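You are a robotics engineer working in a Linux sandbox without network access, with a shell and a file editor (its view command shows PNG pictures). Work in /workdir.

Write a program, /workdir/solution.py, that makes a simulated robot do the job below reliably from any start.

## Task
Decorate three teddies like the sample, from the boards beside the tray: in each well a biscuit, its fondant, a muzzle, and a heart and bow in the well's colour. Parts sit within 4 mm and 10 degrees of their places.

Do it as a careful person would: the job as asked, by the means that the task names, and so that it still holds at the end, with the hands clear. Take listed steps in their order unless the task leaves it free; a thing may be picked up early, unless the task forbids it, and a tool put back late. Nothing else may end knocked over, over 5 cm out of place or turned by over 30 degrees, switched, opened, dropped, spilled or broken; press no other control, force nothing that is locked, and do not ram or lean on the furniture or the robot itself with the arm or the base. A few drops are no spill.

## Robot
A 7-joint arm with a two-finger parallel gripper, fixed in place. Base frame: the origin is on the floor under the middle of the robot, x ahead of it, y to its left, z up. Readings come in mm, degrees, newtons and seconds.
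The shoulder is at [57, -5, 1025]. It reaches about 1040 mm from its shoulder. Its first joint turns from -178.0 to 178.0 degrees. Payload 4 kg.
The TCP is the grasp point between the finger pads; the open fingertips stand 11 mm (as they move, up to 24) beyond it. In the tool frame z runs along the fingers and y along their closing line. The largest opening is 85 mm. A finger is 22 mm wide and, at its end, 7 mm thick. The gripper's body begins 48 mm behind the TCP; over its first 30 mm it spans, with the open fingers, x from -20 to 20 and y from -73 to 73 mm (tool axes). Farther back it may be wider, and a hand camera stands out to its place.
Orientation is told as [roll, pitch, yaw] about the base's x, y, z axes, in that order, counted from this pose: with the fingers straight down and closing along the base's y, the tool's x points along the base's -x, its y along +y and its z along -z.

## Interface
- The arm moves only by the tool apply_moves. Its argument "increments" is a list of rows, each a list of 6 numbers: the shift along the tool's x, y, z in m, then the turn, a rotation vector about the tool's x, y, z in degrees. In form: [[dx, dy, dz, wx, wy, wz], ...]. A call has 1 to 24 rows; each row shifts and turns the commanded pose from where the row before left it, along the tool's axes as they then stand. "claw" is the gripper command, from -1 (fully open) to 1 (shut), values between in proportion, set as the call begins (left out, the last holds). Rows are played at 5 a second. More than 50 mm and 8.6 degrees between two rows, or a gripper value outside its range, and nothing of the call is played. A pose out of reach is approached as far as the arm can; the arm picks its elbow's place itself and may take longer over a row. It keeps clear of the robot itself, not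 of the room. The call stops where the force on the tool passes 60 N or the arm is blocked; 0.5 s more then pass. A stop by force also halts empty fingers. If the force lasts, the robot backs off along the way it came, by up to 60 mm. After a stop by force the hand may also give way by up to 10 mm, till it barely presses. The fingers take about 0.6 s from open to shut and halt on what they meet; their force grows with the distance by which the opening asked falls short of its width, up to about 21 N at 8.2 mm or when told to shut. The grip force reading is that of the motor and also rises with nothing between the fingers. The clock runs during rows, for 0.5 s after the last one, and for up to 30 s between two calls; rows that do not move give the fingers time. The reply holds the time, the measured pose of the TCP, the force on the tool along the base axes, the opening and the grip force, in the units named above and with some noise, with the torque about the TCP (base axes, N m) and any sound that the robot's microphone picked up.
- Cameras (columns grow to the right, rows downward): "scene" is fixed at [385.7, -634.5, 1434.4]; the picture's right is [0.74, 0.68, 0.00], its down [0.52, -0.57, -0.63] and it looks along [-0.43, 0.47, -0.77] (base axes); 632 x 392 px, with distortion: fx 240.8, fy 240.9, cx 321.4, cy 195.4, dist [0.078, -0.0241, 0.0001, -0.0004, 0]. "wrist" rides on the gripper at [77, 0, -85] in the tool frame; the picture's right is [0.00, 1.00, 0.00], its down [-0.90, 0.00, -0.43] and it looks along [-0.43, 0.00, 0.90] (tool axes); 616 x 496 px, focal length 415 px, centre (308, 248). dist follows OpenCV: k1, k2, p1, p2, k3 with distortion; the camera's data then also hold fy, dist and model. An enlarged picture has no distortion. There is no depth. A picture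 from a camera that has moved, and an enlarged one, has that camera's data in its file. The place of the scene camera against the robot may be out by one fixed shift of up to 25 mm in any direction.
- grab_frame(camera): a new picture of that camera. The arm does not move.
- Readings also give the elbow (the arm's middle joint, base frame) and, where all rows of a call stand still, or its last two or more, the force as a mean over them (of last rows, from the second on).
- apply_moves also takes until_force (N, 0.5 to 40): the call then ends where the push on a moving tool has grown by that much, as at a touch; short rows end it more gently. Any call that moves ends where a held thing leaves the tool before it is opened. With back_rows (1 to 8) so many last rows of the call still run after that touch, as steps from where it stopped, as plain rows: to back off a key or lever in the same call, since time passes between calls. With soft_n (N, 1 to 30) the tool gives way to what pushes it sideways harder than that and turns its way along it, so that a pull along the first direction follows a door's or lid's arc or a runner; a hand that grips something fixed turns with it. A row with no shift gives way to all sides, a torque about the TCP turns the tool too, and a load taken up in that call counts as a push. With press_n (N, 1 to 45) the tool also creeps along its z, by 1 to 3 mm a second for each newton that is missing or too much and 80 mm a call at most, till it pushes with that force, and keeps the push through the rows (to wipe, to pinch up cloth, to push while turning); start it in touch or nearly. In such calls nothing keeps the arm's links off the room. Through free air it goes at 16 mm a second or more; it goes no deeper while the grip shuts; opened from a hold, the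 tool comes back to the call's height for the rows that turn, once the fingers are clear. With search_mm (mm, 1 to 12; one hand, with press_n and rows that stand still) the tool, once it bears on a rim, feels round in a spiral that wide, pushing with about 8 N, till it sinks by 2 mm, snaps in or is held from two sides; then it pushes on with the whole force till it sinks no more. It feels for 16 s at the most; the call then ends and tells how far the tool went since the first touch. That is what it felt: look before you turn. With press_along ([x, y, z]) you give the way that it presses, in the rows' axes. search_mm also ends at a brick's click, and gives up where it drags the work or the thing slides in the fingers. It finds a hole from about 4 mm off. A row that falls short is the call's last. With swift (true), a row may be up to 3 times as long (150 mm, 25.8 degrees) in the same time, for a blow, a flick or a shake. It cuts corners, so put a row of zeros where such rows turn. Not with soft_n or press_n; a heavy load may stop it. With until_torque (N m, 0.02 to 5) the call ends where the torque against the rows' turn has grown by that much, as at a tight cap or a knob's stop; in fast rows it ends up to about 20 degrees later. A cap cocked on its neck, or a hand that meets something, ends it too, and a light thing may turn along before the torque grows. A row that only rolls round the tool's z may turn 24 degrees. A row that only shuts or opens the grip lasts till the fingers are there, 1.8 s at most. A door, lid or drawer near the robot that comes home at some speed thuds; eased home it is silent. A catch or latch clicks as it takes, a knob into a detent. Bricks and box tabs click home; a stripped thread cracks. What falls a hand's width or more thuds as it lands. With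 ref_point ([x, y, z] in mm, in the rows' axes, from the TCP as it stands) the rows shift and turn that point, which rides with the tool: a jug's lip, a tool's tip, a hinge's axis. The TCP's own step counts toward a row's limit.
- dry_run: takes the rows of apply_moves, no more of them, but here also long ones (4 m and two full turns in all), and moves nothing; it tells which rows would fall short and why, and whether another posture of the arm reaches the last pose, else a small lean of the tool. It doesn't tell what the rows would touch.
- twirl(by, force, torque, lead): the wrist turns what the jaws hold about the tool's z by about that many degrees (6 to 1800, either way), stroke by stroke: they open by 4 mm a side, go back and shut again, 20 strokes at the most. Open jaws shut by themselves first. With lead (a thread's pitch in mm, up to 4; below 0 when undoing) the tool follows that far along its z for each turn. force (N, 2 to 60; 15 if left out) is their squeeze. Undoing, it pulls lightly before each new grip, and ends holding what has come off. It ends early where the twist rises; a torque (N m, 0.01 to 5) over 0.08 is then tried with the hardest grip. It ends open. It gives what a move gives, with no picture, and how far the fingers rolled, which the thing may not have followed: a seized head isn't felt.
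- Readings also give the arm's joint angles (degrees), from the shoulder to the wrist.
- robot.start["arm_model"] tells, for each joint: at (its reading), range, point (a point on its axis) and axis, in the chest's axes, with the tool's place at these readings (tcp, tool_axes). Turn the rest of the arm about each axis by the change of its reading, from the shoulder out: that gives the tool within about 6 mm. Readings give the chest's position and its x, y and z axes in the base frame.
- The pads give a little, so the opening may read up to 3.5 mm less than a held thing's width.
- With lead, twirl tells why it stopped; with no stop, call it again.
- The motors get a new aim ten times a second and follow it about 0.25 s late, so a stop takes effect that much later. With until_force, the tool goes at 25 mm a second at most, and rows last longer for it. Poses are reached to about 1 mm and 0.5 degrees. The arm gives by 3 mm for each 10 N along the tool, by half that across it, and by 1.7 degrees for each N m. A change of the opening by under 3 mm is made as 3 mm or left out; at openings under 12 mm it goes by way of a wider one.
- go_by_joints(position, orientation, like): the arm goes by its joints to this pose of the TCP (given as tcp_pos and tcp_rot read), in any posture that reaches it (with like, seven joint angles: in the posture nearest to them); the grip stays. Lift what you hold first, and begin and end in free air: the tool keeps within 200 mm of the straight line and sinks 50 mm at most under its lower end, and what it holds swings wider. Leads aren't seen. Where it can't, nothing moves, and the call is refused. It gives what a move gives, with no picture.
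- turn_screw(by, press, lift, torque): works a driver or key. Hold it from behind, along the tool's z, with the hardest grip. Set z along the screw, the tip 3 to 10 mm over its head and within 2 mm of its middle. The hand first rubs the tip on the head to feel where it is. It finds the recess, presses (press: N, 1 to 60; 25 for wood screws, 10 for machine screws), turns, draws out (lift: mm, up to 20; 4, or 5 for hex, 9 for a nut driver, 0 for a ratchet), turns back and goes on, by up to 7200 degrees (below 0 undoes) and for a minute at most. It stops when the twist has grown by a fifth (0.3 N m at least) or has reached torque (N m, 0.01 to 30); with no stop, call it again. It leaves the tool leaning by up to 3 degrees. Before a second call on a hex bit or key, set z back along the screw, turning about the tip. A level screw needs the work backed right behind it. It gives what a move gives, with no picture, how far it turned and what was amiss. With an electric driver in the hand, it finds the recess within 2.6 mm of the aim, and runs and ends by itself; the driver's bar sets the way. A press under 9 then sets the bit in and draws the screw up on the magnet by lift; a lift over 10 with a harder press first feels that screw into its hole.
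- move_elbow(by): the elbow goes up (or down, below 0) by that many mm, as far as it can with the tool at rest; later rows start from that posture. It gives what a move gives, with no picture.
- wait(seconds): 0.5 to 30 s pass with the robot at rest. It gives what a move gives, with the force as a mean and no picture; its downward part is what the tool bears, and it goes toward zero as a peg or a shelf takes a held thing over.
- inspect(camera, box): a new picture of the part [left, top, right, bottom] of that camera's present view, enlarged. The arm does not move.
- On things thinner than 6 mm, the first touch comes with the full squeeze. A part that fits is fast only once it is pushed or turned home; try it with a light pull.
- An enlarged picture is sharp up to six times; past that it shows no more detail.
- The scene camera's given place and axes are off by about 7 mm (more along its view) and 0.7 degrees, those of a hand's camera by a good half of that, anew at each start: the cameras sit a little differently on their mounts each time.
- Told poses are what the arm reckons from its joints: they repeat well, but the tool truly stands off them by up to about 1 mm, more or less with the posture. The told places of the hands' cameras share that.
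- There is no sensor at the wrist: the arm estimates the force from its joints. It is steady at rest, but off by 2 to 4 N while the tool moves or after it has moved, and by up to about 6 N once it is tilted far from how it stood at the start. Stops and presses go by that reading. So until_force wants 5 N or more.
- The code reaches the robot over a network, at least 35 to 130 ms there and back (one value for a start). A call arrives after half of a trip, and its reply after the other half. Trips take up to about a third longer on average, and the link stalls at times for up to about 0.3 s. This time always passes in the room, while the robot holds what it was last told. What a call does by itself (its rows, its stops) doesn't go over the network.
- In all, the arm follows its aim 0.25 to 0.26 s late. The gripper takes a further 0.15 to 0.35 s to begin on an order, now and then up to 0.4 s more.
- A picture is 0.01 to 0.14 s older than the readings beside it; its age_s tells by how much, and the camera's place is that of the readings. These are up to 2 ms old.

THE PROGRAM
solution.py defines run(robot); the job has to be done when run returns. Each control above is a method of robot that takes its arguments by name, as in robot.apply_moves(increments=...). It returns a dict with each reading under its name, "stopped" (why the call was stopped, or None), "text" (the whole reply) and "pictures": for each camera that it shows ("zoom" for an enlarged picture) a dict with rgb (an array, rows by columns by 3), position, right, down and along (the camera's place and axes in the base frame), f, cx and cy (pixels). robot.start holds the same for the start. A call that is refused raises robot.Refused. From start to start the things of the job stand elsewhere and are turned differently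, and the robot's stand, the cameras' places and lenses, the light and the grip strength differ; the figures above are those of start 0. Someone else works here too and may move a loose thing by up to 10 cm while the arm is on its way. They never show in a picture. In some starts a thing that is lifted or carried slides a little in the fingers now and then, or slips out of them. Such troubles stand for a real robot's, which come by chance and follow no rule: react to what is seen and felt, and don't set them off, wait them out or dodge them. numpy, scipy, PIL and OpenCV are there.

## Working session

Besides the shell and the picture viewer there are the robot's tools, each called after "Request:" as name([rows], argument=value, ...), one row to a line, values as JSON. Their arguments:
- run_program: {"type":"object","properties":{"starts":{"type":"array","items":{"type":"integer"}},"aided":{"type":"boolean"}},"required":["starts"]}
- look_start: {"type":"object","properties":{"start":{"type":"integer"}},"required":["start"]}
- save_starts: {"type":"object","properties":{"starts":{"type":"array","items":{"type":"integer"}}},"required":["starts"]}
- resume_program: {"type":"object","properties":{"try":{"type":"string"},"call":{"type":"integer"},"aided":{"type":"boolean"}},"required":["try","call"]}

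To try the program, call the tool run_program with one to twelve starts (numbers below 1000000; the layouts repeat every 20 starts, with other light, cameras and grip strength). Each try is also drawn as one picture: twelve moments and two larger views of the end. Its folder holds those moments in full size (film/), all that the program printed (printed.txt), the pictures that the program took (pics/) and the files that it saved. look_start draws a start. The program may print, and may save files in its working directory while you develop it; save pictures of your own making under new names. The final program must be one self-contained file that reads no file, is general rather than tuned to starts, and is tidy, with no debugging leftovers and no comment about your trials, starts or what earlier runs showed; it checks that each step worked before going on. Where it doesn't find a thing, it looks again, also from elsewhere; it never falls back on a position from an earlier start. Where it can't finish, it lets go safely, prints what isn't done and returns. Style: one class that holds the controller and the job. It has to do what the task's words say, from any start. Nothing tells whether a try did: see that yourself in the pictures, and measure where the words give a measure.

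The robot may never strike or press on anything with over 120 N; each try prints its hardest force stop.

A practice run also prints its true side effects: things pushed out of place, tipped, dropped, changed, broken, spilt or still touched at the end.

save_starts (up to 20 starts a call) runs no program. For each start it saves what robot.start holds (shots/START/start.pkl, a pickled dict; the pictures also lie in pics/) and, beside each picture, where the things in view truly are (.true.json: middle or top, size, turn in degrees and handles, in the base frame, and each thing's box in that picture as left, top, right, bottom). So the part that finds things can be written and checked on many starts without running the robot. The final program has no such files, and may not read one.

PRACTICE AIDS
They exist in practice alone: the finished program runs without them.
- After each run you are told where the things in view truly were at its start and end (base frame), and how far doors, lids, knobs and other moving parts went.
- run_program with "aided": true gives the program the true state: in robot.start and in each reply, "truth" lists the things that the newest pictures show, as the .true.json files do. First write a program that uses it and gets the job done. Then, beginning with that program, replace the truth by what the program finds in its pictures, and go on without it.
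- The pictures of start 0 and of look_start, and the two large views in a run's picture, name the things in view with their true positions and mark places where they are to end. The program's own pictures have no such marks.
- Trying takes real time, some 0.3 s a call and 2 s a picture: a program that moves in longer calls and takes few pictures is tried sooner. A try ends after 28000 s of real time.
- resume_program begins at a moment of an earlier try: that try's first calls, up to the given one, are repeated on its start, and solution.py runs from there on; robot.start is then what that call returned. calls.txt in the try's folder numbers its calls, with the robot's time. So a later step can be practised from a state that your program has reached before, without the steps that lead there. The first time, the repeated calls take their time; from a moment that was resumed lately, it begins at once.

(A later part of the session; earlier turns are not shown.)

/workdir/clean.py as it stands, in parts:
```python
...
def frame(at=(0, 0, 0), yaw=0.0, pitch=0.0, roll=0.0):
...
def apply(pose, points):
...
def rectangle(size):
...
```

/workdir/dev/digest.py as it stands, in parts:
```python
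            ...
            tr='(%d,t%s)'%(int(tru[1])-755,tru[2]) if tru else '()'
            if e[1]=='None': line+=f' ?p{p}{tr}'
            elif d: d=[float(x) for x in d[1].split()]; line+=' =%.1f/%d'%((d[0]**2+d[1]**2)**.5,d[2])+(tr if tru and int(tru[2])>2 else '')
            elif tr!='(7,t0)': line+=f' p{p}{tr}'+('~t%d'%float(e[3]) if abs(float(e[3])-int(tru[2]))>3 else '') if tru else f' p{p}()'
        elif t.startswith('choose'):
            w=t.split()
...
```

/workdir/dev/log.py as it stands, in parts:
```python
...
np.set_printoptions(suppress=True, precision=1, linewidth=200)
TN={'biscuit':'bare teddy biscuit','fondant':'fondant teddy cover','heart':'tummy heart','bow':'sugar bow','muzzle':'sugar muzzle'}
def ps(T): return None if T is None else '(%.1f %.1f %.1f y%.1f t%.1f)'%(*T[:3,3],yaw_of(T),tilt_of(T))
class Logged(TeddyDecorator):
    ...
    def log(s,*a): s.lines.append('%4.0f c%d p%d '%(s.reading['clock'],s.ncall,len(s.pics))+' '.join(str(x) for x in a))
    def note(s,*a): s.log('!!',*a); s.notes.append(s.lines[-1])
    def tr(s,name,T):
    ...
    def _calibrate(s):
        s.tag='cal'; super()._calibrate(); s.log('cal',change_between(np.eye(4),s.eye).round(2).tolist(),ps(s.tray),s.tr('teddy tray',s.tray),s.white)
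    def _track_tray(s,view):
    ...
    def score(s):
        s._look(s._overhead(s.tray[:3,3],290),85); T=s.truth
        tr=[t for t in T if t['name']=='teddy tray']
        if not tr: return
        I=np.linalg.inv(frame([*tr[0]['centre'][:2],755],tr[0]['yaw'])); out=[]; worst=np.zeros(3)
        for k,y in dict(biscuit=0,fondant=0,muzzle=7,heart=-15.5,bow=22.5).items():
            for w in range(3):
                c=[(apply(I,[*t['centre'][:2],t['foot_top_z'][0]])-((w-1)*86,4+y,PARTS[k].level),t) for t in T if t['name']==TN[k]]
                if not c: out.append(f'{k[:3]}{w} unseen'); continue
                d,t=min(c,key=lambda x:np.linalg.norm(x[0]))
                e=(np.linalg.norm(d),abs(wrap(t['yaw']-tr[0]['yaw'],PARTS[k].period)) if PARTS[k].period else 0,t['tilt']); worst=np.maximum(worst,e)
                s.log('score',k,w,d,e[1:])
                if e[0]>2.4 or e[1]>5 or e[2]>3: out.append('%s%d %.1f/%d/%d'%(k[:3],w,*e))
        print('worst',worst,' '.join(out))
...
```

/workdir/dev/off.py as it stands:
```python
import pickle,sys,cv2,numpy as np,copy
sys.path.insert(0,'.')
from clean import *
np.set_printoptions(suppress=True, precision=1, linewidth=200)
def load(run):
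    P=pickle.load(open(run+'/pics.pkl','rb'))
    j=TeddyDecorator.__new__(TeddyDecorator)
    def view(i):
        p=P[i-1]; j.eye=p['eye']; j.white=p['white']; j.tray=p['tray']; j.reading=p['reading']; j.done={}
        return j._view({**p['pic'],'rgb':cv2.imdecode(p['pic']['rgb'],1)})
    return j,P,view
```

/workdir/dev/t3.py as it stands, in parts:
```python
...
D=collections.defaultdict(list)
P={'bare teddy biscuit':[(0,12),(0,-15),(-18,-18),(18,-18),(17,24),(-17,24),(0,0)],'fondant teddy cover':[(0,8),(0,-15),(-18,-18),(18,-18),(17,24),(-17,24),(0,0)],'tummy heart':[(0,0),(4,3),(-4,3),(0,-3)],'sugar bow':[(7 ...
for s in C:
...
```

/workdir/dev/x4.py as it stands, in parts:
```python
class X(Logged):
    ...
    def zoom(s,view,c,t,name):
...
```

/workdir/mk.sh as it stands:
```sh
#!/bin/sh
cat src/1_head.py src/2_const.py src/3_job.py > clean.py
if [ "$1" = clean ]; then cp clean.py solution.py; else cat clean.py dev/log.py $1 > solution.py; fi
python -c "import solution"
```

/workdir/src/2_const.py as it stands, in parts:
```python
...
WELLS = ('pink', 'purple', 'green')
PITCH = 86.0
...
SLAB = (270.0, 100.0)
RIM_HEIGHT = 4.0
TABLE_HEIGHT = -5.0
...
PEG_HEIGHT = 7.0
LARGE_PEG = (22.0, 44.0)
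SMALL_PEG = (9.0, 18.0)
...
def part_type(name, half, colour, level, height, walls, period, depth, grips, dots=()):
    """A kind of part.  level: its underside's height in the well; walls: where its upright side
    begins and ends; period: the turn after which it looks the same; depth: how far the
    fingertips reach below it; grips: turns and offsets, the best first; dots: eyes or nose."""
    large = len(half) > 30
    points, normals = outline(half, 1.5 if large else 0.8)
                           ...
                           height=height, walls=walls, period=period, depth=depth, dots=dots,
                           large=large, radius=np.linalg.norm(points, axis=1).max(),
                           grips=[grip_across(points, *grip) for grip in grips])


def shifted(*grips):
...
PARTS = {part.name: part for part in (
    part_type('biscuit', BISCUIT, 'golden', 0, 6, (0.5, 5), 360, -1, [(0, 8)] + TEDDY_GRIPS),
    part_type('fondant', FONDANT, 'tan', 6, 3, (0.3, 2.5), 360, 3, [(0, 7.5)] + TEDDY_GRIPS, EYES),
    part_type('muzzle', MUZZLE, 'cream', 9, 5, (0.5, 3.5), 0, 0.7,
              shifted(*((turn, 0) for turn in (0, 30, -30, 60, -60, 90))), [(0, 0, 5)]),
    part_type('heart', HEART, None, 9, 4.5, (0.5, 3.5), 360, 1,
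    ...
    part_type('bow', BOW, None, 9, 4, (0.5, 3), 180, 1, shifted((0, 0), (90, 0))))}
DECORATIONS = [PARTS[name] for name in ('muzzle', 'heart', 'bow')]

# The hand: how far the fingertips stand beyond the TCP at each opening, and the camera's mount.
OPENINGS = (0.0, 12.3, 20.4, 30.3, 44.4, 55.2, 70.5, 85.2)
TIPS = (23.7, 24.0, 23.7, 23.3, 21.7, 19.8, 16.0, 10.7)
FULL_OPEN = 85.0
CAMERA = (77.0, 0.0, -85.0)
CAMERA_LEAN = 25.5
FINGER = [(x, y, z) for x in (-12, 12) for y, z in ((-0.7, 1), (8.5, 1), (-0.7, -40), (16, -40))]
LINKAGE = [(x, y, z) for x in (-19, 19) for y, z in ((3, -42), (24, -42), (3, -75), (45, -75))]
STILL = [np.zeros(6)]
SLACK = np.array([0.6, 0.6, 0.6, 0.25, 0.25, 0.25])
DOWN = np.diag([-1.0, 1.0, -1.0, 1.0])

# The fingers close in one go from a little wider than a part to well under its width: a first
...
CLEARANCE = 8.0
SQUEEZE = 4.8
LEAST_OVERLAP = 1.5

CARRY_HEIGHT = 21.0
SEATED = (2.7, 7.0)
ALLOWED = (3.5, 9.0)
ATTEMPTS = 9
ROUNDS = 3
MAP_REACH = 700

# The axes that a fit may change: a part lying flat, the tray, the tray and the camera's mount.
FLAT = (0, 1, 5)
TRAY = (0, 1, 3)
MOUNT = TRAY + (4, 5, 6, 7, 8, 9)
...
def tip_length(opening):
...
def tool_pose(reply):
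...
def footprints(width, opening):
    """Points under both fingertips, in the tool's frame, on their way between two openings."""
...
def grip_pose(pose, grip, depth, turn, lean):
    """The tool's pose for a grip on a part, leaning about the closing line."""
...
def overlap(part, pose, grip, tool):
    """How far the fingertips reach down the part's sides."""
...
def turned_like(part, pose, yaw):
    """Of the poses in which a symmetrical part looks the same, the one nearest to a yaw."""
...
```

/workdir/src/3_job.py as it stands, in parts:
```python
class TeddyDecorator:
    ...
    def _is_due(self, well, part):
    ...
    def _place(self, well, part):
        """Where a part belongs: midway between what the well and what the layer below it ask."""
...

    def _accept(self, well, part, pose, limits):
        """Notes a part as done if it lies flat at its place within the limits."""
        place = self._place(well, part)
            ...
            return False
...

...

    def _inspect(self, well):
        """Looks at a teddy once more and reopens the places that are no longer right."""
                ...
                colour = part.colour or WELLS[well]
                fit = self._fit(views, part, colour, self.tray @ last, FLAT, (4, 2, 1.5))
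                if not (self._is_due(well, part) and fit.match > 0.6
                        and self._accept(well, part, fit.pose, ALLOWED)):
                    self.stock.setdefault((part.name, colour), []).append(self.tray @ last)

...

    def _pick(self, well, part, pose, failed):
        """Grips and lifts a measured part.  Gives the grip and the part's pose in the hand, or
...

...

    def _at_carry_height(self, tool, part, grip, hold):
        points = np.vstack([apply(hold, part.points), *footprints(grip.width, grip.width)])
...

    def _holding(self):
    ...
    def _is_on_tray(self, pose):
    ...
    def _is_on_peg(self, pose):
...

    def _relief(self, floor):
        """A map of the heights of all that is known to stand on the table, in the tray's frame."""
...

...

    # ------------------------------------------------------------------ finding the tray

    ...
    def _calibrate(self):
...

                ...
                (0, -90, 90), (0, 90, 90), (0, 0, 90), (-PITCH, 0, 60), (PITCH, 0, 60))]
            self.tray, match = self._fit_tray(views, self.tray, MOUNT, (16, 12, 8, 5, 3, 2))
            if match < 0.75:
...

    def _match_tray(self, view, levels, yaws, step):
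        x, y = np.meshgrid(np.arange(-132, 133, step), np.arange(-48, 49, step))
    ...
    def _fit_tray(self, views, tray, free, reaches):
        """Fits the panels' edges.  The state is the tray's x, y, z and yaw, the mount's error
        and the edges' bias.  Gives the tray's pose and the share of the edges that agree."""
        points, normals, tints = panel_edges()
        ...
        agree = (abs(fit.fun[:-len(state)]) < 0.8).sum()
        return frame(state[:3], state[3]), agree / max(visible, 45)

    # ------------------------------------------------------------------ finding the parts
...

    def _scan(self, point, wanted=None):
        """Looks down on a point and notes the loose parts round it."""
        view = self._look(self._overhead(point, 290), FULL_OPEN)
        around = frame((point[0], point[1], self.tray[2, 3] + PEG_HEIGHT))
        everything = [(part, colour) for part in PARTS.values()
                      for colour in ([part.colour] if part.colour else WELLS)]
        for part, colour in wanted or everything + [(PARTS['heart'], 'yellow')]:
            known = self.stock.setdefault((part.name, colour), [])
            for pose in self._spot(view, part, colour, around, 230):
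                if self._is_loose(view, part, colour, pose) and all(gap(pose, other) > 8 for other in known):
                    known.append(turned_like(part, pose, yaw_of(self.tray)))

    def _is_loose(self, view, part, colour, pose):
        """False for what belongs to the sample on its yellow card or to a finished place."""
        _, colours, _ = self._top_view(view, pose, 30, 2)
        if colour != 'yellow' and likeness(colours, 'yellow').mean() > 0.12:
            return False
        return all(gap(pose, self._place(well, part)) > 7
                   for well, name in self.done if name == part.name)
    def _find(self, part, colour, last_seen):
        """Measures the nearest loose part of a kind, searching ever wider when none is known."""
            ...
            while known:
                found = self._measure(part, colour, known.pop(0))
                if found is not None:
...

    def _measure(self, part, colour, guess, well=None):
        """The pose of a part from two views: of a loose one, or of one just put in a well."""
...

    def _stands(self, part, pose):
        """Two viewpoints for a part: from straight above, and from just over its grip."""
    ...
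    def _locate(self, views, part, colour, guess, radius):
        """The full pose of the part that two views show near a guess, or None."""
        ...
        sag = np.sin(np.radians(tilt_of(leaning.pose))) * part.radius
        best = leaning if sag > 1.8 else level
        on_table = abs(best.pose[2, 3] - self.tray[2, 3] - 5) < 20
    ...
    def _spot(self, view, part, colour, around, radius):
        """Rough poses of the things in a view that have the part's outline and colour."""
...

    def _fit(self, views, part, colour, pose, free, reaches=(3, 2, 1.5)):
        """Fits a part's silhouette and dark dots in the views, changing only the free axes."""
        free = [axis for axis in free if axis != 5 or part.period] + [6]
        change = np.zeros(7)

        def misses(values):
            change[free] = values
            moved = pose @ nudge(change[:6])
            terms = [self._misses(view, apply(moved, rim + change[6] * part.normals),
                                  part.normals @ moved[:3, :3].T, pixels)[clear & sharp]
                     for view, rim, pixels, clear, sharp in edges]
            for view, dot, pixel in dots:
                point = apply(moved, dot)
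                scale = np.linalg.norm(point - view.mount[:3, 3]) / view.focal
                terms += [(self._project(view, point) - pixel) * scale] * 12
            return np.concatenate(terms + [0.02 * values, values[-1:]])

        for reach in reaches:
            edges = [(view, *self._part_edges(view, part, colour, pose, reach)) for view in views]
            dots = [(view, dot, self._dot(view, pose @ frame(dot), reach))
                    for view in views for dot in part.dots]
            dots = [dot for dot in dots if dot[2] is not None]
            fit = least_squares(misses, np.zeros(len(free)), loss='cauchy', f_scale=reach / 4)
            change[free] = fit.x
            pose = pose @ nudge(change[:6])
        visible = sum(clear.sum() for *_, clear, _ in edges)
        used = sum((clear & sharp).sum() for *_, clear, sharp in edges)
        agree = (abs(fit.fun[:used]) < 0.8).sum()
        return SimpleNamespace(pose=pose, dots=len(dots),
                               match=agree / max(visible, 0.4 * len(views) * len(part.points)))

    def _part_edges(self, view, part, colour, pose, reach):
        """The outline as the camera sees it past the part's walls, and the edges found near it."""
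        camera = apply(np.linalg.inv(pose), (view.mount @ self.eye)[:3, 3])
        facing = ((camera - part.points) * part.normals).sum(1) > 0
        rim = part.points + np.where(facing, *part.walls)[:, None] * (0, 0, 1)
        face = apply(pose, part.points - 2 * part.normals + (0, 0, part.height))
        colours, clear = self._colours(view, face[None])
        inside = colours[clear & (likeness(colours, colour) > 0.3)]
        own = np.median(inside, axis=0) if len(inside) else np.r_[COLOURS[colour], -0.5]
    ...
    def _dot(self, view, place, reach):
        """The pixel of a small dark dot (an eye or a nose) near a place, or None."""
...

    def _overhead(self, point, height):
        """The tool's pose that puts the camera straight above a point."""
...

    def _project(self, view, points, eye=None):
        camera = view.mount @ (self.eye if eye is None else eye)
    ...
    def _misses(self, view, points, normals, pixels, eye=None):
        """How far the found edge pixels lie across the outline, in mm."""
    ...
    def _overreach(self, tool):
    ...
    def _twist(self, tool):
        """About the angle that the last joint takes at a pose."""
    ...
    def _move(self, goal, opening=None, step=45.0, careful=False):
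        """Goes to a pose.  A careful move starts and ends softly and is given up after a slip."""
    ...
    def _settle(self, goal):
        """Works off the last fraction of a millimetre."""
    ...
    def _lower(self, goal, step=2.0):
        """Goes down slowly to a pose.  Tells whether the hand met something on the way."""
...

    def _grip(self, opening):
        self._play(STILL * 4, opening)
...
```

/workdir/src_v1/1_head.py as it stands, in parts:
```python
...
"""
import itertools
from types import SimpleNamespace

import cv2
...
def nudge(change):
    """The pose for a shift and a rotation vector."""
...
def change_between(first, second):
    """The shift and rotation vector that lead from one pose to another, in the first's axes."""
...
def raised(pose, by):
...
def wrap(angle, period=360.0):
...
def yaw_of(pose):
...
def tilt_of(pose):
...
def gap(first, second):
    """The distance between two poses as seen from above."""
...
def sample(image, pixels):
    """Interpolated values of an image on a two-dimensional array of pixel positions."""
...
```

View /workdir/pics/a.png

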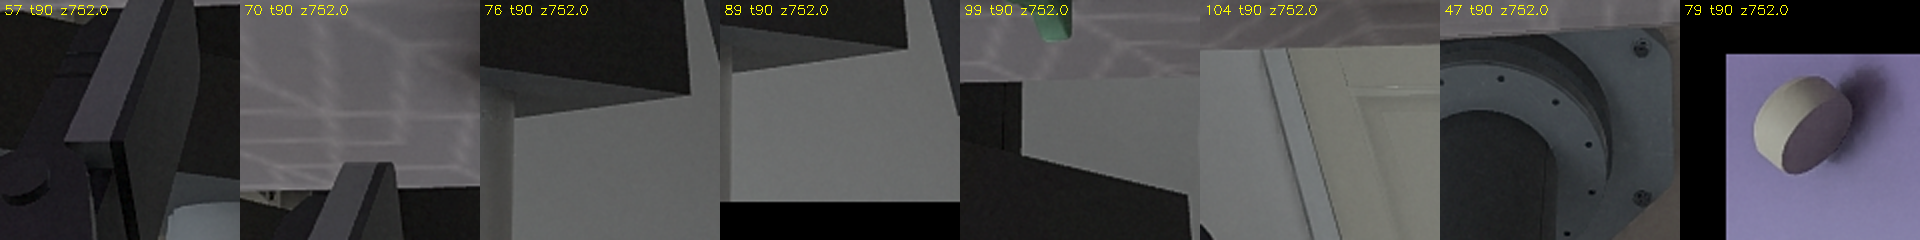

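```bash
cd /workdir && cat > dev/t8.py <<'E'
from off import *
import glob,os
done=set()
for run in sorted(glob.glob('runs/01[2-8]_start*')):
    k=int(run.split('start')[1])%20
    if k in done or not os.path.exists(run+'/pics.pkl'): continue
    try: P=pickle.load(open(run+'/pics.pkl','rb'))
    except Exception: continue
    T={}
    for p in P[:14]:
        for t in p.get('truth',[]): T.setdefault((t['name'],tuple(np.round(np.array(t['centre'][:2])/20))),t)
    L=list(T.values()); tr=[t for t in L if t['name']=='teddy tray']
    if not tr: continue
    I=np.linalg.inv(frame([*tr[0]['centre'][:2],755],tr[0]['yaw'])); done.add(k)
    big=np.array([apply(I,t['centre']) for t in L if t['name'] in('bare teddy biscuit','fondant teddy cover')])
    out='%2d yaw %d n%d mid %s'%(k,tr[0]['yaw'],len(big),big.mean(0)[:2].round())
    for t in L:
        if 'size' in t and (t['name'] in('rolling pin','biscuit board','drying board')):
            c=apply(I@frame(t['centre'],t['yaw']),rectangle(t['size'][:2]))
            out+=' %s %s'%(t['name'][:4],c[c[:,1].argmin()][:2].round() if 'pin' in t['name'] else (abs(c[:,0]).min().round(),c[abs(c[:,0]).argsort()[:2],1].min().round()))
    print(out.replace('np.float64',''))
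E
python dev/t8.py
```

```text
 5 yaw -48 n7 mid [16. 24.] roll [ 21. 113.] bisc ((160.0), (-139.0)) dryi ((163.0), (-124.0))
14 yaw -62 n6 mid [-13.  23.] roll [-11. 114.] bisc ((159.0), (-188.0)) dryi ((153.0), (-70.0))
 2 yaw -55 n6 mid [-16.  40.] roll [ -7. 126.] bisc ((158.0), (-127.0)) dryi ((157.0), (-63.0))
 9 yaw -47 n6 mid [20.  6.] roll [41. 85.] bisc ((147.0), (-139.0)) dryi ((198.0), (-125.0))
 1 yaw -53 n7 mid [ 1. -2.] roll [-2. 84.] dryi ((160.0), (-121.0)) bisc ((183.0), (-185.0))
 3 yaw -47 n7 mid [ 3. 22.] roll [ 34. 111.] bisc ((174.0), (-140.0)) dryi ((168.0), (-129.0))
 4 yaw -35 n7 mid [28. 14.]
 6 yaw -48 n7 mid [12. 20.] roll [ 18. 105.] bisc ((155.0), (-131.0)) dryi ((157.0), (-124.0))
 7 yaw -44 n7 mid [23. -2.] roll [24. 83.] bisc ((153.0), (-155.0)) dryi ((177.0), (-165.0))
 8 yaw -58 n7 mid [ 4. 14.] roll [-11. 104.] bisc ((156.0), (-180.0)) dryi ((148.0), (-98.0))
13 yaw -39 n6 mid [ 0. 24.] roll [ 23. 106.] dryi ((145.0), (-135.0)) bisc ((154.0), (-116.0))
 0 yaw -38 n6 mid [-8. 10.]
10 yaw -43 n6 mid [12.  5.] roll [33. 85.] bisc ((156.0), (-125.0)) dryi ((180.0), (-164.0))
11 yaw -46 n6 mid [-14. -12.] roll [-4. 71.] dryi ((151.0), (-159.0)) bisc ((173.0), (-156.0))
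```

```bash
cd /workdir && cp -r src src_v2 && python - <<'E'
def sub(s,a,b,new):
    i=s.index(a); j=s.index(b,i); return s[:i]+new+s[j:]
def rep(s,old,new):
    assert s.count(old)==1,(old,s.count(old)); return s.replace(old,new)
h=open('src/1_head.py').read()
h=rep(h,"import itertools\n","import itertools\nfrom functools import partial\n")
h+='''def altered(record, **changes):
    return SimpleNamespace(**{**vars(record), **changes})


'''
open('src/1_head.py','w').write(h)

c=open('src/2_const.py').read()
c=rep(c,"large=large, radius=","large=large, flat=True, radius=")
c=rep(c,'''DECORATIONS = [PARTS[name] for name in ('muzzle', 'heart', 'bow')]
''','''DECORATIONS = [PARTS[name] for name in ('muzzle', 'heart', 'bow')]


def on_edge(part):
    """A decoration that stands on its edge: seen from above it is a narrow bar."""
    end = part.grips[0].width / 2
    half = [(0, 2.3), (end - 0.6, 2.3), (end, 1.7), (end, -1.7), (end - 0.6, -2.3), (0, -2.3)]
    bar = part_type(part.name, half, part.colour, part.level, 8.5, (4, 7.5), 180, -0.5,
                    shifted((0, 0)))
    return altered(bar, flat=False)


ON_EDGE = {part.name: on_edge(part) for part in DECORATIONS}
''')
c=rep(c,"CARRY_HEIGHT = 21.0\n",'''# Turning a decoration over: the lean at each grip, the lean at which it is let go onto its edge
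# and then onto its base, and the spot of the fingers that holds it (along x, back from the tips).
TURN_GRIP_LEAN = 67.0
TURN_LEANS = (-22.0, 0.0)
TURN_CONTACT = (-8.9, 2.4)

CARRY_HEIGHT = 21.0
''')
c=rep(c,"ATTEMPTS = 9","ATTEMPTS = 12")
open('src/2_const.py','w').write(c)

s=open('src/3_job.py').read()
s=sub(s,"    def _accept(","    def _inspect(",'''    def _accept(self, well, seen, limits):
        """Notes a part as done if it lies flat and face up at its place, within the limits."""
        place = self._place(well, seen.part)
        pose = turned_like(seen.part, seen.pose, yaw_of(place))
        offset = change_between(place, pose)
        good = (seen.face_up and tilt_of(pose) < 1
                and np.linalg.norm(offset[:3]) < limits[0] and abs(offset[5]) < limits[1])
        if good:
            self.done[well, seen.part.name] = np.linalg.inv(self.tray) @ pose
        return good

    def _fill(self, well, part):
        """Brings one part to its place, starting over wherever a check fails."""
        colour = part.colour or WELLS[well]
        others = [other for other in range(len(WELLS)) if part.colour and other != well]
        last_seen, failed, deliveries = None, [], 0
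        for _ in range(ATTEMPTS):
            seen = self._find(part, colour, last_seen)
            if seen is None or self._accept(well, seen, SEATED if deliveries < 3 else ALLOWED):
                return
            last_seen = seen.pose
            if any(self._is_due(other, part) and self._accept(other, seen, SEATED)
                   for other in others):
                continue
            place = partial(self._place, well, part) if seen.face_up else self._free_spot
            held = self._pick(seen, place(), failed)
            arrived = held and self._put(seen, place, *held)
            if arrived and seen.face_up:
                deliveries += 1
                seen = self._measure(part, colour, place(), 30)
                if seen is not None and self._accept(well, seen, SEATED):
                    return
            elif arrived:
                self._turn_over(part, TURN_LEANS if seen.part.flat else TURN_LEANS[1:])
            last_seen = self.aim
            if held and not part.large:
                self._inspect(well)
                if not self._is_due(well, part):
                    break
        self._scan(last_seen[:3, 3], [(part, colour)])

''')
s=rep(s,'''                fit = self._fit(views, part, colour, self.tray @ last, FLAT, (4, 2, 1.5))
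                if not (self._is_due(well, part) and fit.match > 0.6
                        and self._accept(well, part, fit.pose, ALLOWED)):''','''                seen = self._fit(views, part, colour, self.tray @ last, FLAT, (4, 2, 1.5))
                if not (self._is_due(well, part) and seen.match > 0.6
                        and self._accept(well, seen, ALLOWED)):''')
s=sub(s,"    def _pick(","    def _at_carry_height(",'''    def _pick(self, seen, place, failed):
        """Grips and lifts a measured part.  Gives the grip and the part's pose in the hand, or
        adds the grip to those that failed."""
        part, pose = seen.part, seen.pose
        index, tool = self._choose_grip(part, pose, place, failed)
        grip = part.grips[index]
        self._reach_down(tool, grip, tool @ frame((0, 0, -25)), tool @ frame((0, 0, -9)))
        if overlap(part, pose, grip, tool_pose(self.reading)) > LEAST_OVERLAP:
            self._close_on(grip)
            hold = np.linalg.inv(tool_pose(self.reading)) @ pose
            if self._holding():
                self._move(self._at_carry_height(self.aim, part, grip, hold), step=10)
            if self._holding():
                failed.clear()
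                return grip, hold
            self._grip(grip.width + CLEARANCE)
        self._move(self.aim @ frame((0, 0, -30)))
        failed.append(index)
        return None

    def _reach_down(self, tool, grip, high, low):
        """Brings the open fingers by way of two poses to a grip, or as near as they get."""
        wide = grip.width + CLEARANCE
        self._move(high, opening=wide)
        self._move(low, step=15)
        if self._lower(tool):
            self._settle(raised(self.aim, tip_length(grip.width) - tip_length(wide) + 0.2))

    def _close_on(self, grip):
        self._grip(grip.width - SQUEEZE)
        self.slipped = False

    def _choose_grip(self, part, pose, place, failed):
        """The grip and the tool's pose that reach down the part's sides best, clear of all that
        is known to stand round it and its place, within the arm's reach and with little lean."""
        here, there = self._relief(part, pose), self._relief(part, place)
        if self._is_on_peg(pose):
            here[:] = 0
            self.pegs = [peg for peg in self.pegs if gap(peg.pose, pose) > 10]
            self.pegs.append(SimpleNamespace(pose=pose, large=part.large))
        choices = []
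        for (index, grip), turn, lean in itertools.product(
                enumerate(part.grips), (-90, 90), range(-36, 37, 3)):
            tool = grip_pose(pose, grip, part.depth, turn, lean)
            tool = raised(tool, max(0, self._rise_needed(here, tool, grip.width) + 0.2))
            end = place @ np.linalg.inv(pose) @ tool
            twist = max(abs(self._twist(tool)), abs(self._twist(end)))
            cost = (0.6 * bool(index) + 0.02 * index + 1.5 * failed.count(index)
                    + 0.03 * abs(lean) + 0.001 * twist + 0.2 * max(0, twist - 140)
                    + 0.1 * max(0, self._rise_needed(there, end, grip.width))
                    + self._overreach(raised(tool, 30)) - min(overlap(part, pose, grip, tool), 4))
            choices.append((cost, index, tool))
        return min(choices, key=lambda choice: choice[0])[1:]

    def _put(self, seen, place, grip, hold):
        """Carries the held part to the place that a function tells, and lets it go there.
        Tells whether it arrived."""
        part = seen.part
        for _ in range(3):
            tool = place() @ np.linalg.inv(hold)
            self._move(self._at_carry_height(tool, part, grip, hold), step=25, careful=True)
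            if not self._holding():
                return False
            view = self._look()
            held = apply(view.tool @ hold, part.points + 2 * part.normals)
            if self._track_tray(self._masked(view, held)) < 10:
                break
        tool = place() @ np.linalg.inv(self._seen_hold(view, seen, hold) if part.flat else hold)
        rise = self._rise_needed(self._relief(part, place()), tool, grip.width)
        self._set_down(raised(tool, max(0.5, rise + 1)), grip)
        return True

    def _set_down(self, tool, grip):
        self._move(raised(tool, 6), step=10, careful=True)
        if self._holding():
            self._lower(tool)
        self._grip(grip.width + CLEARANCE)
        self._move(raised(self.aim, 25), step=15)

    def _seen_hold(self, view, seen, hold):
        """The part's pose in the hand as a view shows it.  A part that has sunk in the fingers
        looks shifted towards the camera, so such a shift is put down to both."""
        play = 25 / seen.part.radius
        for reaches in ((4, 2, 1.5), (8, 4, 2, 1.5)):
            fit = self._fit([view], seen.part, seen.colour, view.tool @ hold, FLAT, reaches)
            if fit.match > 0.6:
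                change = change_between(view.tool @ hold, fit.pose)
                change[5] -= np.clip(change[5], -play, play)
                shown = hold @ nudge(change)
                sunk = np.clip(0.6 * (shown[0, 3] - hold[0, 3]), 0, 1.2)
                return frame((-sunk, 0, 1.4 * sunk)) @ shown
        return hold

    def _free_spot(self):
        """Bare table midway between the boards: before the tray, or behind it if there is no
        room in front."""
        pegs = [peg.pose[:3, 3] for peg in self.pegs if peg.large] or [self.tray[:3, 3]]
        x, y, _ = apply(np.linalg.inv(self.tray), np.mean(pegs, axis=0))
        return self.tray @ frame((x, -90 if y < 60 else 90, TABLE_HEIGHT), 90)

    def _turn_over(self, part, leans):
        """Tips the decoration on the free spot by a quarter turn for each lean.  It is held by
        the corners of the fingers, so that it is let go with hardly any fall."""
        grip, spot = part.grips[0], self._free_spot()
        relief = self._relief(part, spot)
        corner = frame((-TURN_CONTACT[0], 0, TURN_CONTACT[1] - tip_length(grip.width)))

        def hand(lean, clearance):
            tool = spot @ grip.frame @ frame(yaw=-90, pitch=lean) @ DOWN @ corner
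            return raised(tool, self._rise_needed(relief, tool, grip.width) + clearance)

        for lean in leans:
            self._move(raised(hand(TURN_GRIP_LEAN, 0), 45), opening=grip.width + CLEARANCE)
            self._reach_down(hand(TURN_GRIP_LEAN, 0.4), grip,
                             hand(TURN_GRIP_LEAN, 20), hand(TURN_GRIP_LEAN, 7))
            self._close_on(grip)
            self._move(raised(self.aim, 14), step=10)
            self._move(hand(lean, 14), careful=True)
            arrived = self._holding()
            self._set_down(hand(lean, 0.8), grip)
            if not arrived:
                return

''')
s=sub(s,"    def _relief(","    # ------------------------------------------------------------------ finding the tray",'''    def _relief(self, part, pose):
        """A map of the heights of all that is known to stand on the table, in the tray's frame.
        Its ground is the table if the part lies that low, and else a board."""
        biscuit = PARTS['biscuit']
        rim = biscuit.points + 4 * biscuit.normals
        solids = [(0, self.tray, rectangle(SLAB))]
        solids += [(PEG_HEIGHT, peg.pose, rectangle(LARGE_PEG if peg.large else SMALL_PEG))
                   for peg in self.pegs]
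        solids += [(RIM_HEIGHT, self._place(well, biscuit), rim) for well in range(len(WELLS))]
        solids += [(PARTS[name].level + PARTS[name].height, self.tray @ done, PARTS[name].points)
                   for (_, name), done in self.done.items()]
        solids += [(PEG_HEIGHT + PARTS[name].height, loose, PARTS[name].points)
                   for (name, _), known in self.stock.items() for loose in known
                   if not self._is_on_tray(loose) and gap(loose, pose) > part.radius]
        lowest = apply(pose, part.points)[:, 2].min() - self.tray[2, 3]
        ground = TABLE_HEIGHT if lowest < TABLE_HEIGHT / 2 else 0
        relief = np.full((2 * MAP_REACH,) * 2, ground, np.float32)
        for height, where, shape in sorted(solids, key=lambda solid: solid[0]):
            cells = apply(np.linalg.inv(self.tray) @ where, shape)[:, :2] + MAP_REACH
            cv2.fillPoly(relief, [np.round(cells).astype(np.int32)], height)
        return cv2.dilate(relief, np.ones((3, 3)))

    def _depths(self, relief, points):
        """How far each of a grid of points lies below the relief."""
        points = apply(np.linalg.inv(self.tray), points)
        return sample(relief, points[..., :2] + MAP_REACH + 0.5) - points[..., 2]

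    def _rise_needed(self, relief, tool, width):
        """How much higher the tool has to be for the fingertips to clear the relief."""
        return self._depths(relief, apply(tool, footprints(width, width + CLEARANCE))).max()

''')
s=sub(s,"            self.tray, match = self._fit_tray(views, self.tray, MOUNT, (16","    def _match_tray(",'''            self.tray = self._fit_tray(views, self.tray, MOUNT, (16, 12, 8, 5, 3, 2)).pose
            if self._fit_tray(views, self.tray, MOUNT, (2,)).match < 0.75:
                continue
            floor = self._touch(self.tray @ frame((0, -8, 0), -90) @ DOWN)
            if floor is None:
                continue
            self.eye = np.linalg.inv(views[2].mount) @ raised(views[2].mount @ self.eye,
                                                              floor - self.tray[2, 3])
            self.tray[2, 3] = floor
            fit = self._fit_tray(views, self.tray, MOUNT, (3, 2, 1.5))
            self.tray = fit.pose
            if fit.match > 0.75 and self._track_tray(self._look(stand(0, 0, 90), FULL_OPEN)) < 2:
                strips = apply(self.tray, [[(x * PITCH / 2, y, 0) for y in range(-40, 41, 4)]
                                           for x in (-1, 1)])
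                pixels = [sample(view.colour, self._project(view, strips)) for view in views[:3]]
                self.white = np.median(np.reshape(pixels, (-1, 3)), axis=0)
                return
        raise RuntimeError('the camera cannot be calibrated on the tray')

    def _touch(self, spot):
        """The height of the surface near a spot, felt with the fingertips."""
        self._move(raised(spot, 70), opening=10)
        self._move(raised(spot, tip_length(10) + 18), step=15)
        self._lower(raised(spot, tip_length(10) - 20), step=1)
        touch = self.reading
        self._move(raised(spot, 90), step=20)
        return touch['tcp_pos'][2] - tip_length(touch['width']) if touch['stopped'] else None

    def _look_for_tray(self, level=None):
        """Finds the tray again from above, near where it last was."""
        last = self.tray
        for x, y in ((0, -25), (0, -110), (0, 60), (-110, -25), (110, -25)):
            if self._spot_tray(self._look_down(apply(last, (x, y, 0))), level):
                return
        raise RuntimeError('the tray is lost')

    def _track_tray(self, view):
        """Updates the tray's pose from a close view.  Gives how far it has moved."""
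        last = self.tray
        fit = self._fit_tray([view], last, TRAY, (3, 1.5))
        if fit.match > 0.7 and fit.edges > ENOUGH_EDGES:
            self.tray = fit.pose
        elif fit.match <= 0.7 and fit.edges > 15 and not self._spot_tray(view, last[2, 3]):
            self._look_for_tray(last[2, 3])
            return np.inf
        return gap(last, self.tray) + abs(wrap(yaw_of(last) - yaw_of(self.tray)))

    def _spot_tray(self, view, level=None):
        """Searches a view for the row of panels, at any height unless one is given."""
        top = view.mount[2, 3]
        levels = top - np.geomspace(180, 640, 10) if level is None else [level]
        tray = self._match_tray(view, levels, range(0, 360, 12), 6)
        if level is None:
            levels = top - (top - tray[2, 3]) * np.linspace(0.9, 1.1, 7)
        tray = self._match_tray(view, levels, yaw_of(tray) + np.arange(-8, 9, 2), 3)
        fit = self._fit_tray([view], tray, TRAY + (2,) * (level is None), (6, 3, 2, 1.5))
        found = fit.match > 0.7 and fit.edges > ENOUGH_EDGES
        if found:
            self.tray = fit.pose
        return found

''')
s=rep(s,'''            self.tray = self._fit_tray(views, self.tray, MOUNT, (16, 12, 8, 5, 3, 2)).pose
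            if self._fit_tray(views, self.tray, MOUNT, (2,)).match < 0.75:
                continue
            floor = self._touch(self.tray @ frame((0, -8, 0), -90) @ DOWN)
''','''            fit = self._fit_tray(views, self.tray, MOUNT, (16, 12, 8, 5, 3, 2))
            if fit.match < 0.75:
                continue
            self.tray = fit.pose
            floor = self._touch(self.tray @ frame((0, -8, 0), -90) @ DOWN)
''')
s=rep(s,'''Gives the tray's pose and the share of the edges that agree."""''','''Gives the pose, the number of edge points in view and the share
        of them that agree."""''')
s=rep(s,"        return frame(state[:3], state[3]), agree / max(visible, 45)\n",'''        return SimpleNamespace(pose=frame(state[:3], state[3]), edges=visible,
                               match=agree / max(visible, 1))
''')
s=sub(s,"    def _scan(","    def _is_loose(",'''    def _scan(self, point, wanted=None):
        """Looks down on a point and notes the loose parts round it: all that lie flat, or the
        wanted ones however they lie."""
        view = self._look_down(point, FULL_OPEN)
        around = frame((point[0], point[1], self.tray[2, 3] + PEG_HEIGHT))
        everything = [(part, colour) for part in PARTS.values()
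                      for colour in ([part.colour] if part.colour else WELLS)]
        for part, colour in wanted or everything + [(PARTS['heart'], 'yellow')]:
            known = self.stock.setdefault((part.name, colour), [])
            poses = self._spot(view, part, colour, around, 230)
            if wanted and not part.large:
                poses += self._spot(view, ON_EDGE[part.name], colour, around, 130)
            for pose in poses:
                if (self._is_loose(view, part, colour, pose)
                        and all(gap(pose, other) > 8 for other in known)):
                    known.append(turned_like(part, pose, yaw_of(self.tray)))

''')
s=sub(s,"                found = self._measure(part, colour, known.pop(0))","    def _stands(",'''                seen = self._measure(part, colour, known.pop(0), 110)
                if seen is not None:
                    known[:] = [pose for pose in known if gap(pose, seen.pose) > part.radius]
                    return seen
        return None

    def _measure(self, part, colour, guess, radius):
        """How the part nearest to a guess lies, from two close views, or None."""
        opening = part.grips[0].width + 20
        for _ in range(4):
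            above = self._look(self._stands(part, guess)[0], opening)
            last = self.tray
            if self._is_on_tray(guess) and self._track_tray(above) > 10:
                guess = self.tray @ np.linalg.inv(last) @ guess
                continue
            poses = [pose for pose in self._spot(above, part, colour, guess, radius)
                     if self._is_loose(above, part, colour, pose)]
            if not part.large and all(gap(pose, guess) > 15 for pose in poses):
                standing = self._standing(above, ON_EDGE[part.name], colour, guess)
                if standing is not None:
                    return standing
            if not poses:
                return None
            pose = min(poses, key=partial(gap, guess))
            pose = turned_like(part, pose, yaw_of(self.tray))
            moved = gap(pose, guess) > 15 or abs(wrap(yaw_of(pose) - yaw_of(guess))) > 25
            guess = pose
            if moved:
                continue
            plain = not (part.large or part.dots)
            close_up = self._zoom(above, guess) if plain else None
            views = [above, self._look(self._stands(part, guess)[1], opening)]
            seen = self._locate(views, part, colour, guess, 15)
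            if seen is None:
                continue
            face_up = seen.dots >= len(part.dots)
            if not face_up and (part.large or seen.match < 0.85):
                return None
            pose = turned_like(part, self._levelled(views, seen), yaw_of(self.tray))
            if plain and not self._is_on_peg(pose):
                face_up = self._rim_shade(close_up, seen) > ROUNDED_RIM
            return altered(seen, pose=pose, face_up=face_up)
        return None

    def _standing(self, view, bar, colour, guess):
        """A decoration that stands on its edge near a guess, seen from above, or None."""
        ground = frame((*guess[:2, 3], self.tray[2, 3]))
        for pose in self._spot(view, bar, colour, ground, 20):
            rise = self._depths(self._relief(bar, pose), apply(pose, bar.points)[None]).min()
            seen = self._fit([view], bar, colour, raised(pose, rise), FLAT)
            if seen.match > 0.85 and self._is_loose(view, bar, colour, pose):
                return altered(seen, face_up=False)
        return None

    def _rim_shade(self, close_up, seen):
        """How much the light changes towards a part's edge.  Its top is rounded there, while
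        its underside is flat right up to the edge."""
        part, pose = seen.part, self._fit([close_up], seen.part, seen.colour, seen.pose, FLAT).pose
        rim, pixels, clear, sharp = self._part_edges(close_up, part, seen.colour, pose, 1.5)
        inward = (self._project(close_up, apply(pose, rim - part.normals))
                  - self._project(close_up, apply(pose, rim)))
        depths = np.array([0.3, 0.4, 0.5, 1.4, 1.6, 1.8])[:, None]
        light = sample(close_up.colour, pixels[:, None] + depths * inward[:, None])[..., 2]
        change = abs(light[:, :3].mean(1) - light[:, 3:].mean(1))
        far_side = clear & sharp & (rim[:, 2] == part.walls[1])
        return np.median(change[far_side]) if far_side.sum() > 8 else np.inf

    def _levelled(self, views, seen):
        """A sharper pose for a part that lies flat at the height of its peg or of its place."""
        part, pose = seen.part, seen.pose
        on_tray = self._is_on_tray(pose)
        level = self.tray[2, 3] + (part.level if on_tray else PEG_HEIGHT)
        slack = 4.5 if on_tray and not part.large else 2.2
        if abs(pose[2, 3] - level) + np.sin(np.radians(tilt_of(pose))) * part.radius > slack:
            return pose
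        flat = frame((*pose[:2, 3], level), yaw_of(pose))
        return self._fit(views, part, seen.colour, flat, FLAT, (2, 1.5)).pose

''')
s=rep(s,"best = leaning if sag > 1.8 else level","best = leaning if sag > (1.8 if part.large else 3) else level")
s=sub(s,"    def _fit(self","    def _part_edges(",'''    def _fit(self, views, part, colour, pose, free, reaches=(3, 2, 1.5)):
        """Fits a part's silhouette and dark dots in the views, changing only the free axes.
        The edges' bias and how much a grip has narrowed the part are found along with them."""
        free = [axis for axis in free if axis != 5 or part.period] + [6, 7]
        change = np.zeros(8)
        shape = part

        def narrowed(points):
            return np.reshape(points, (-1, 3)) * (1 - change[7] / part.radius, 1, 1)

        def misses(values):
            change[free] = values
            moved = pose @ nudge(change[:6])
            terms = [self._misses(view, apply(moved, narrowed(rim) + change[6] * part.normals),
                                  part.normals @ moved[:3, :3].T, pixels)[clear & sharp]
                     for view, rim, pixels, clear, sharp in edges]
            for view, dot, pixel in dots:
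                point = apply(moved, narrowed(dot)[0])
                scale = np.linalg.norm(point - view.mount[:3, 3]) / view.focal
                terms += [(self._project(view, point) - pixel) * scale] * 12
            return np.concatenate(terms + [0.02 * values, values[-2:]])

        for reach in reaches:
            edges = [(view, *self._part_edges(view, shape, colour, pose, reach)) for view in views]
            dots = [(view, dot, self._dot(view, pose @ frame(dot), reach))
                    for view in views for dot in shape.dots]
            dots = [dot for dot in dots if dot[2] is not None]
            fit = least_squares(misses, np.zeros(len(free)), loss='cauchy', f_scale=reach / 4)
            change[free] = fit.x
            pose = pose @ nudge(change[:6])
            shape = altered(part, points=narrowed(shape.points), dots=narrowed(shape.dots))
        visible = sum(clear.sum() for *_, clear, _ in edges)
        used = sum((clear & sharp).sum() for *_, clear, sharp in edges)
        match = (abs(fit.fun[:used]) < 0.8).sum() / max(visible, 0.4 * len(views) * len(part.points))
        share = np.ptp(shape.points[:, 0]) / np.ptp(part.points[:, 0])
        return SimpleNamespace(part=part, colour=colour, pose=pose, face_up=True, dots=len(dots),
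                               match=match if 0.8 < share < 1.1 else 0, share=share)

''')
s=sub(s,"    def _overhead(","    def _project(",'''    def _look_down(self, point, opening=None):
        """A view from high above a point.  Up there the elbow is set upright again."""
        camera = frame((point[0], point[1], self.tray[2, 3] + SCAN_HEIGHT),
                       yaw_of(self.tray) - 90, CAMERA_LEAN)
        stand = camera @ DOWN @ frame(np.negative(CAMERA))
        self._move(stand, opening=opening)
        if abs(self.reading['joint angles'][2]) > 40:
            self._swing(stand)
        return self._look()

    def _look(self, stand=None, opening=None):
        if stand is not None:
            self._move(stand, opening=opening)
        return self._view(self.robot.grab_frame(camera='wrist')['pictures']['wrist'])

    def _zoom(self, view, pose):
        """An enlarged view of what lies at a pose in the present view."""
        size = np.array(view.clear.shape[::-1])
        middle = np.clip(self._project(view, pose[:3, 3]), size / 10, size - size / 10)
        box = np.r_[middle - size / 10, middle + size / 10].astype(int).tolist()
        return self._view(self.robot.inspect(camera='wrist', box=box)['pictures']['zoom'])

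    def _view(self, picture):
        """A picture as log colours, with its camera and a mask of what the fingers leave clear."""
        mount = frame(picture['position'])
        axes = np.transpose([picture['right'], picture['down'], picture['along']])
        mount[:3, :3] = Rotation.from_matrix(axes).as_matrix()
        logs = np.log(cv2.GaussianBlur(picture['rgb'].astype(np.float32), (0, 0), 0.8) + 4)
        red, green, blue = np.moveaxis(logs, -1, 0)
        view = SimpleNamespace(mount=mount, focal=picture['f'], centre=(picture['cx'], picture['cy']),
                               colour=np.dstack([red - green, blue - green, logs.mean(-1)]),
                               tool=tool_pose(self.reading), clear=np.zeros_like(red))
        view.clear[2:-2, 2:-2] = 1
        tip = (0, self.reading['width'] / 2, tip_length(self.reading['width']))
        for side, corners in itertools.product((-1, 1), (FINGER, LINKAGE)):
            view = self._masked(view, apply(view.tool, np.add(corners, tip) * (1, side, 1)))
        return view

    def _masked(self, view, corners):
        """The view without what a thing with these corners hides."""
        hull = cv2.convexHull(self._project(view, corners).astype(np.int32))
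        return altered(view, clear=cv2.fillConvexPoly(view.clear.copy(), hull, 0))

''')
open('src/3_job.py','w').write(s)
c=open('src/2_const.py').read()
c=rep(c,"MAP_REACH = 700\n","MAP_REACH = 700\nSCAN_HEIGHT = 290.0\nENOUGH_EDGES = 35\nROUNDED_RIM = 0.03\n")
open('src/2_const.py','w').write(c)

l=open('dev/log.py').read()
l=sub(l,"    def _measure(","    def _grip(",'''    def _measure(s,part,colour,guess,radius):
        s.tag=f'{part.name} {colour} '+('find' if radius>50 else 'check'); f=super()._measure(part,colour,guess,radius)
        well=None if radius>50 else s.well
        (s.note if f is None or not f.face_up else s.log)(' measure',part.name,well,ps(f and f.pose),s.tr(part.name,guess if f is None else f.pose),change_between(s._place(well,part),f.pose)[[0,1,5]] if f is not None and well is not None else '',
            '' if f is None else 'sh%.2f'%f.share+('' if f.face_up else ' DOWN' if f.part.flat else ' EDGE'))
        return f
    def _rim_shade(s,z,seen):
        r=super()._rim_shade(z,seen); s.log('  rim %s %s %.3f'%(seen.part.name,seen.colour,r),s.tr(seen.part.name,seen.pose)); s.pics[-1]['zoom']=(s.zoompic,seen.part.name,seen.colour,seen.pose); return r
    def _view(s,p):
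        if p['f']>1000: s.ncall+=1; s.zoompic={**p,'rgb':cv2.imencode('.png',p['rgb'])[1]}
        return super()._view(p)
    def _turn_over(s,part,leans):
        s.note('TURN',len(leans)); super()._turn_over(part,leans)
    def _swing(s,goal):
        q=s.reading['joint angles']; super()._swing(goal); s.ncall+=1; s.log('swing',np.round(q[:3]),np.round(s.reading['joint angles'][:3]),s.reading['stopped'] or '')
    def _choose_grip(s,part,pose,place,failed):
        i,tool=super()._choose_grip(part,pose,place,failed); s.cur=(part,pose,part.grips[i])
        s.log('  choose',i,'tilt %.0f overlap %.1f twist %.0f'%(tilt_of(tool@DOWN),overlap(*s.cur,tool),s._twist(tool))); return i,tool
''')
l=sub(l,"    def _pick(","    def _inspect(",'''    def _pick(s,seen,place,failed):
        h=super()._pick(seen,place,failed)
        if h is None: s.note(' pick failed',seen.part.name,s.tr(seen.part.name,s.aim))
        return h
    def _seen_hold(s,view,seen,hold):
        h=super()._seen_hold(view,seen,hold); d=change_between(hold,h); part=seen.part
        (s.note if h is hold or abs(d[:2]).max()>2.5 else s.log)('  held',part.name,d[[0,1,2,5]],ps(view.tool@h),s.tr(part.name,view.tool@h),'w',s.reading['width']); return h
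    def _put(s,seen,*a):
        s.tag=f'{seen.part.name} {seen.colour} hover'; ok=super()._put(seen,*a)
        if not ok: s.note(' put failed',seen.part.name,s.tr(seen.part.name,s.aim))
        return ok
    def _fill(s,well,part):
        s.well=well; s.log('FILL',well,part.name); super()._fill(well,part)
        if (well,part.name) not in s.done: s.note('fill failed',well,part.name)
''')
l=rep(l,"s._look(s._overhead(s.tray[:3,3],290),85)","s._look_down(s.tray[:3,3],85)")
open('dev/log.py','w').write(l)
d=open('dev/digest.py').read()
d=rep(d,"        elif t.startswith('choose'):","        elif 'TURN' in t: line+=' U'+t[-1]\n        elif t.startswith('choose'):")
d=rep(d,"            if e[1]=='None': line","            if 'DOWN' in t or 'EDGE' in t: line+=f' p{p}{tr}'+t.split()[-1].lower()\n            elif e[1]=='None': line")
d=rep(d,"[DSx!?]","[DSxU!?]")
open('dev/digest.py','w').write(d)
E
./mk.sh && cat > dev/t9.py <<'E'
from off import *
import json,glob
# rim shade on the saved zooms, on-edge fits
j,P,view=load('runs/020_start105')
f=sorted(glob.glob('runs/020_start105/pics/*zoom.png'))
view(60)
for k,name,col,lab in ((9,'heart','purple',180),(12,'heart','purple',0),(15,'heart','purple',180),(21,'bow','green',0)):
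    d=json.load(open(f[k][:-3]+'json')); d['rgb']=cv2.imread(f[k])[...,::-1]; j.reading={**j.reading,'tcp_pos':[0,0,2000]}
    z=j._view(d); z.clear[2:-2,2:-2]=1; part=PARTS[name]
    ray=z.mount[:3,:3]@np.array([(308-d['cx'])/d['f'],(248-d['cy'])/d['f'],1]); c=z.mount[:3,3]+ray*(753-z.mount[2,3])/ray[2]
    pose=j._spot(z,part,col,frame((c[0],c[1],750)),12)[0]
    print(name,lab,j._rim_shade(z,SimpleNamespace(part=part,colour=col,pose=pose)))
TN={'heart':'tummy heart','bow':'sugar bow','muzzle':'sugar muzzle'}
for run,idx in (('020_start105',(20,21,28,29,40,41,96,97,107,108)),('021_start101',(20,21)),('021_start110',(16,17,24,25))):
    j,P,view=load('runs/'+run)
    for i in idx:
        v=view(i); k='bow' if i>90 else 'muzzle'; col='green' if i>90 else 'cream'
        t=[t for t in P[i-1]['truth'] if t['name']==TN[k] and t['tilt']>60][0]
        print(run,i,[(round(gap(q,frame(t['centre']))),'%.2f'%j._fit([v],ON_EDGE[k],col,q,FLAT).match) for q in j._spot(v,ON_EDGE[k],col,frame((*t['centre'][:2],755)),130)])
E
python dev/t9.py
```

```text
heart 180 0.010403872
heart 0 0.10837889
heart 180 0.007119417
bow 0 0.36746383
020_start105 20 [(1, '1.00')]
020_start105 21 [(1, '1.00')]
020_start105 28 [(1, '1.00')]
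020_start105 29 [(1, '1.00')]
020_start105 40 [(0, '1.00')]
020_start105 41 [(1, '1.00')]
020_start105 96 [(1, '1.00')]
020_start105 97 [(2, '1.00'), (103, '0.84')]
020_start105 107 [(1, '1.00')]
020_start105 108 [(1, '1.00'), (97, '0.00')]
021_start101 20 [(0, '0.86')]
021_start101 21 [(1, '0.84')]
021_start110 16 [(1, '1.00')]
021_start110 17 [(1, '1.00')]
021_start110 24 [(2, '0.98')]
021_start110 25 [(1, '1.00')]
```

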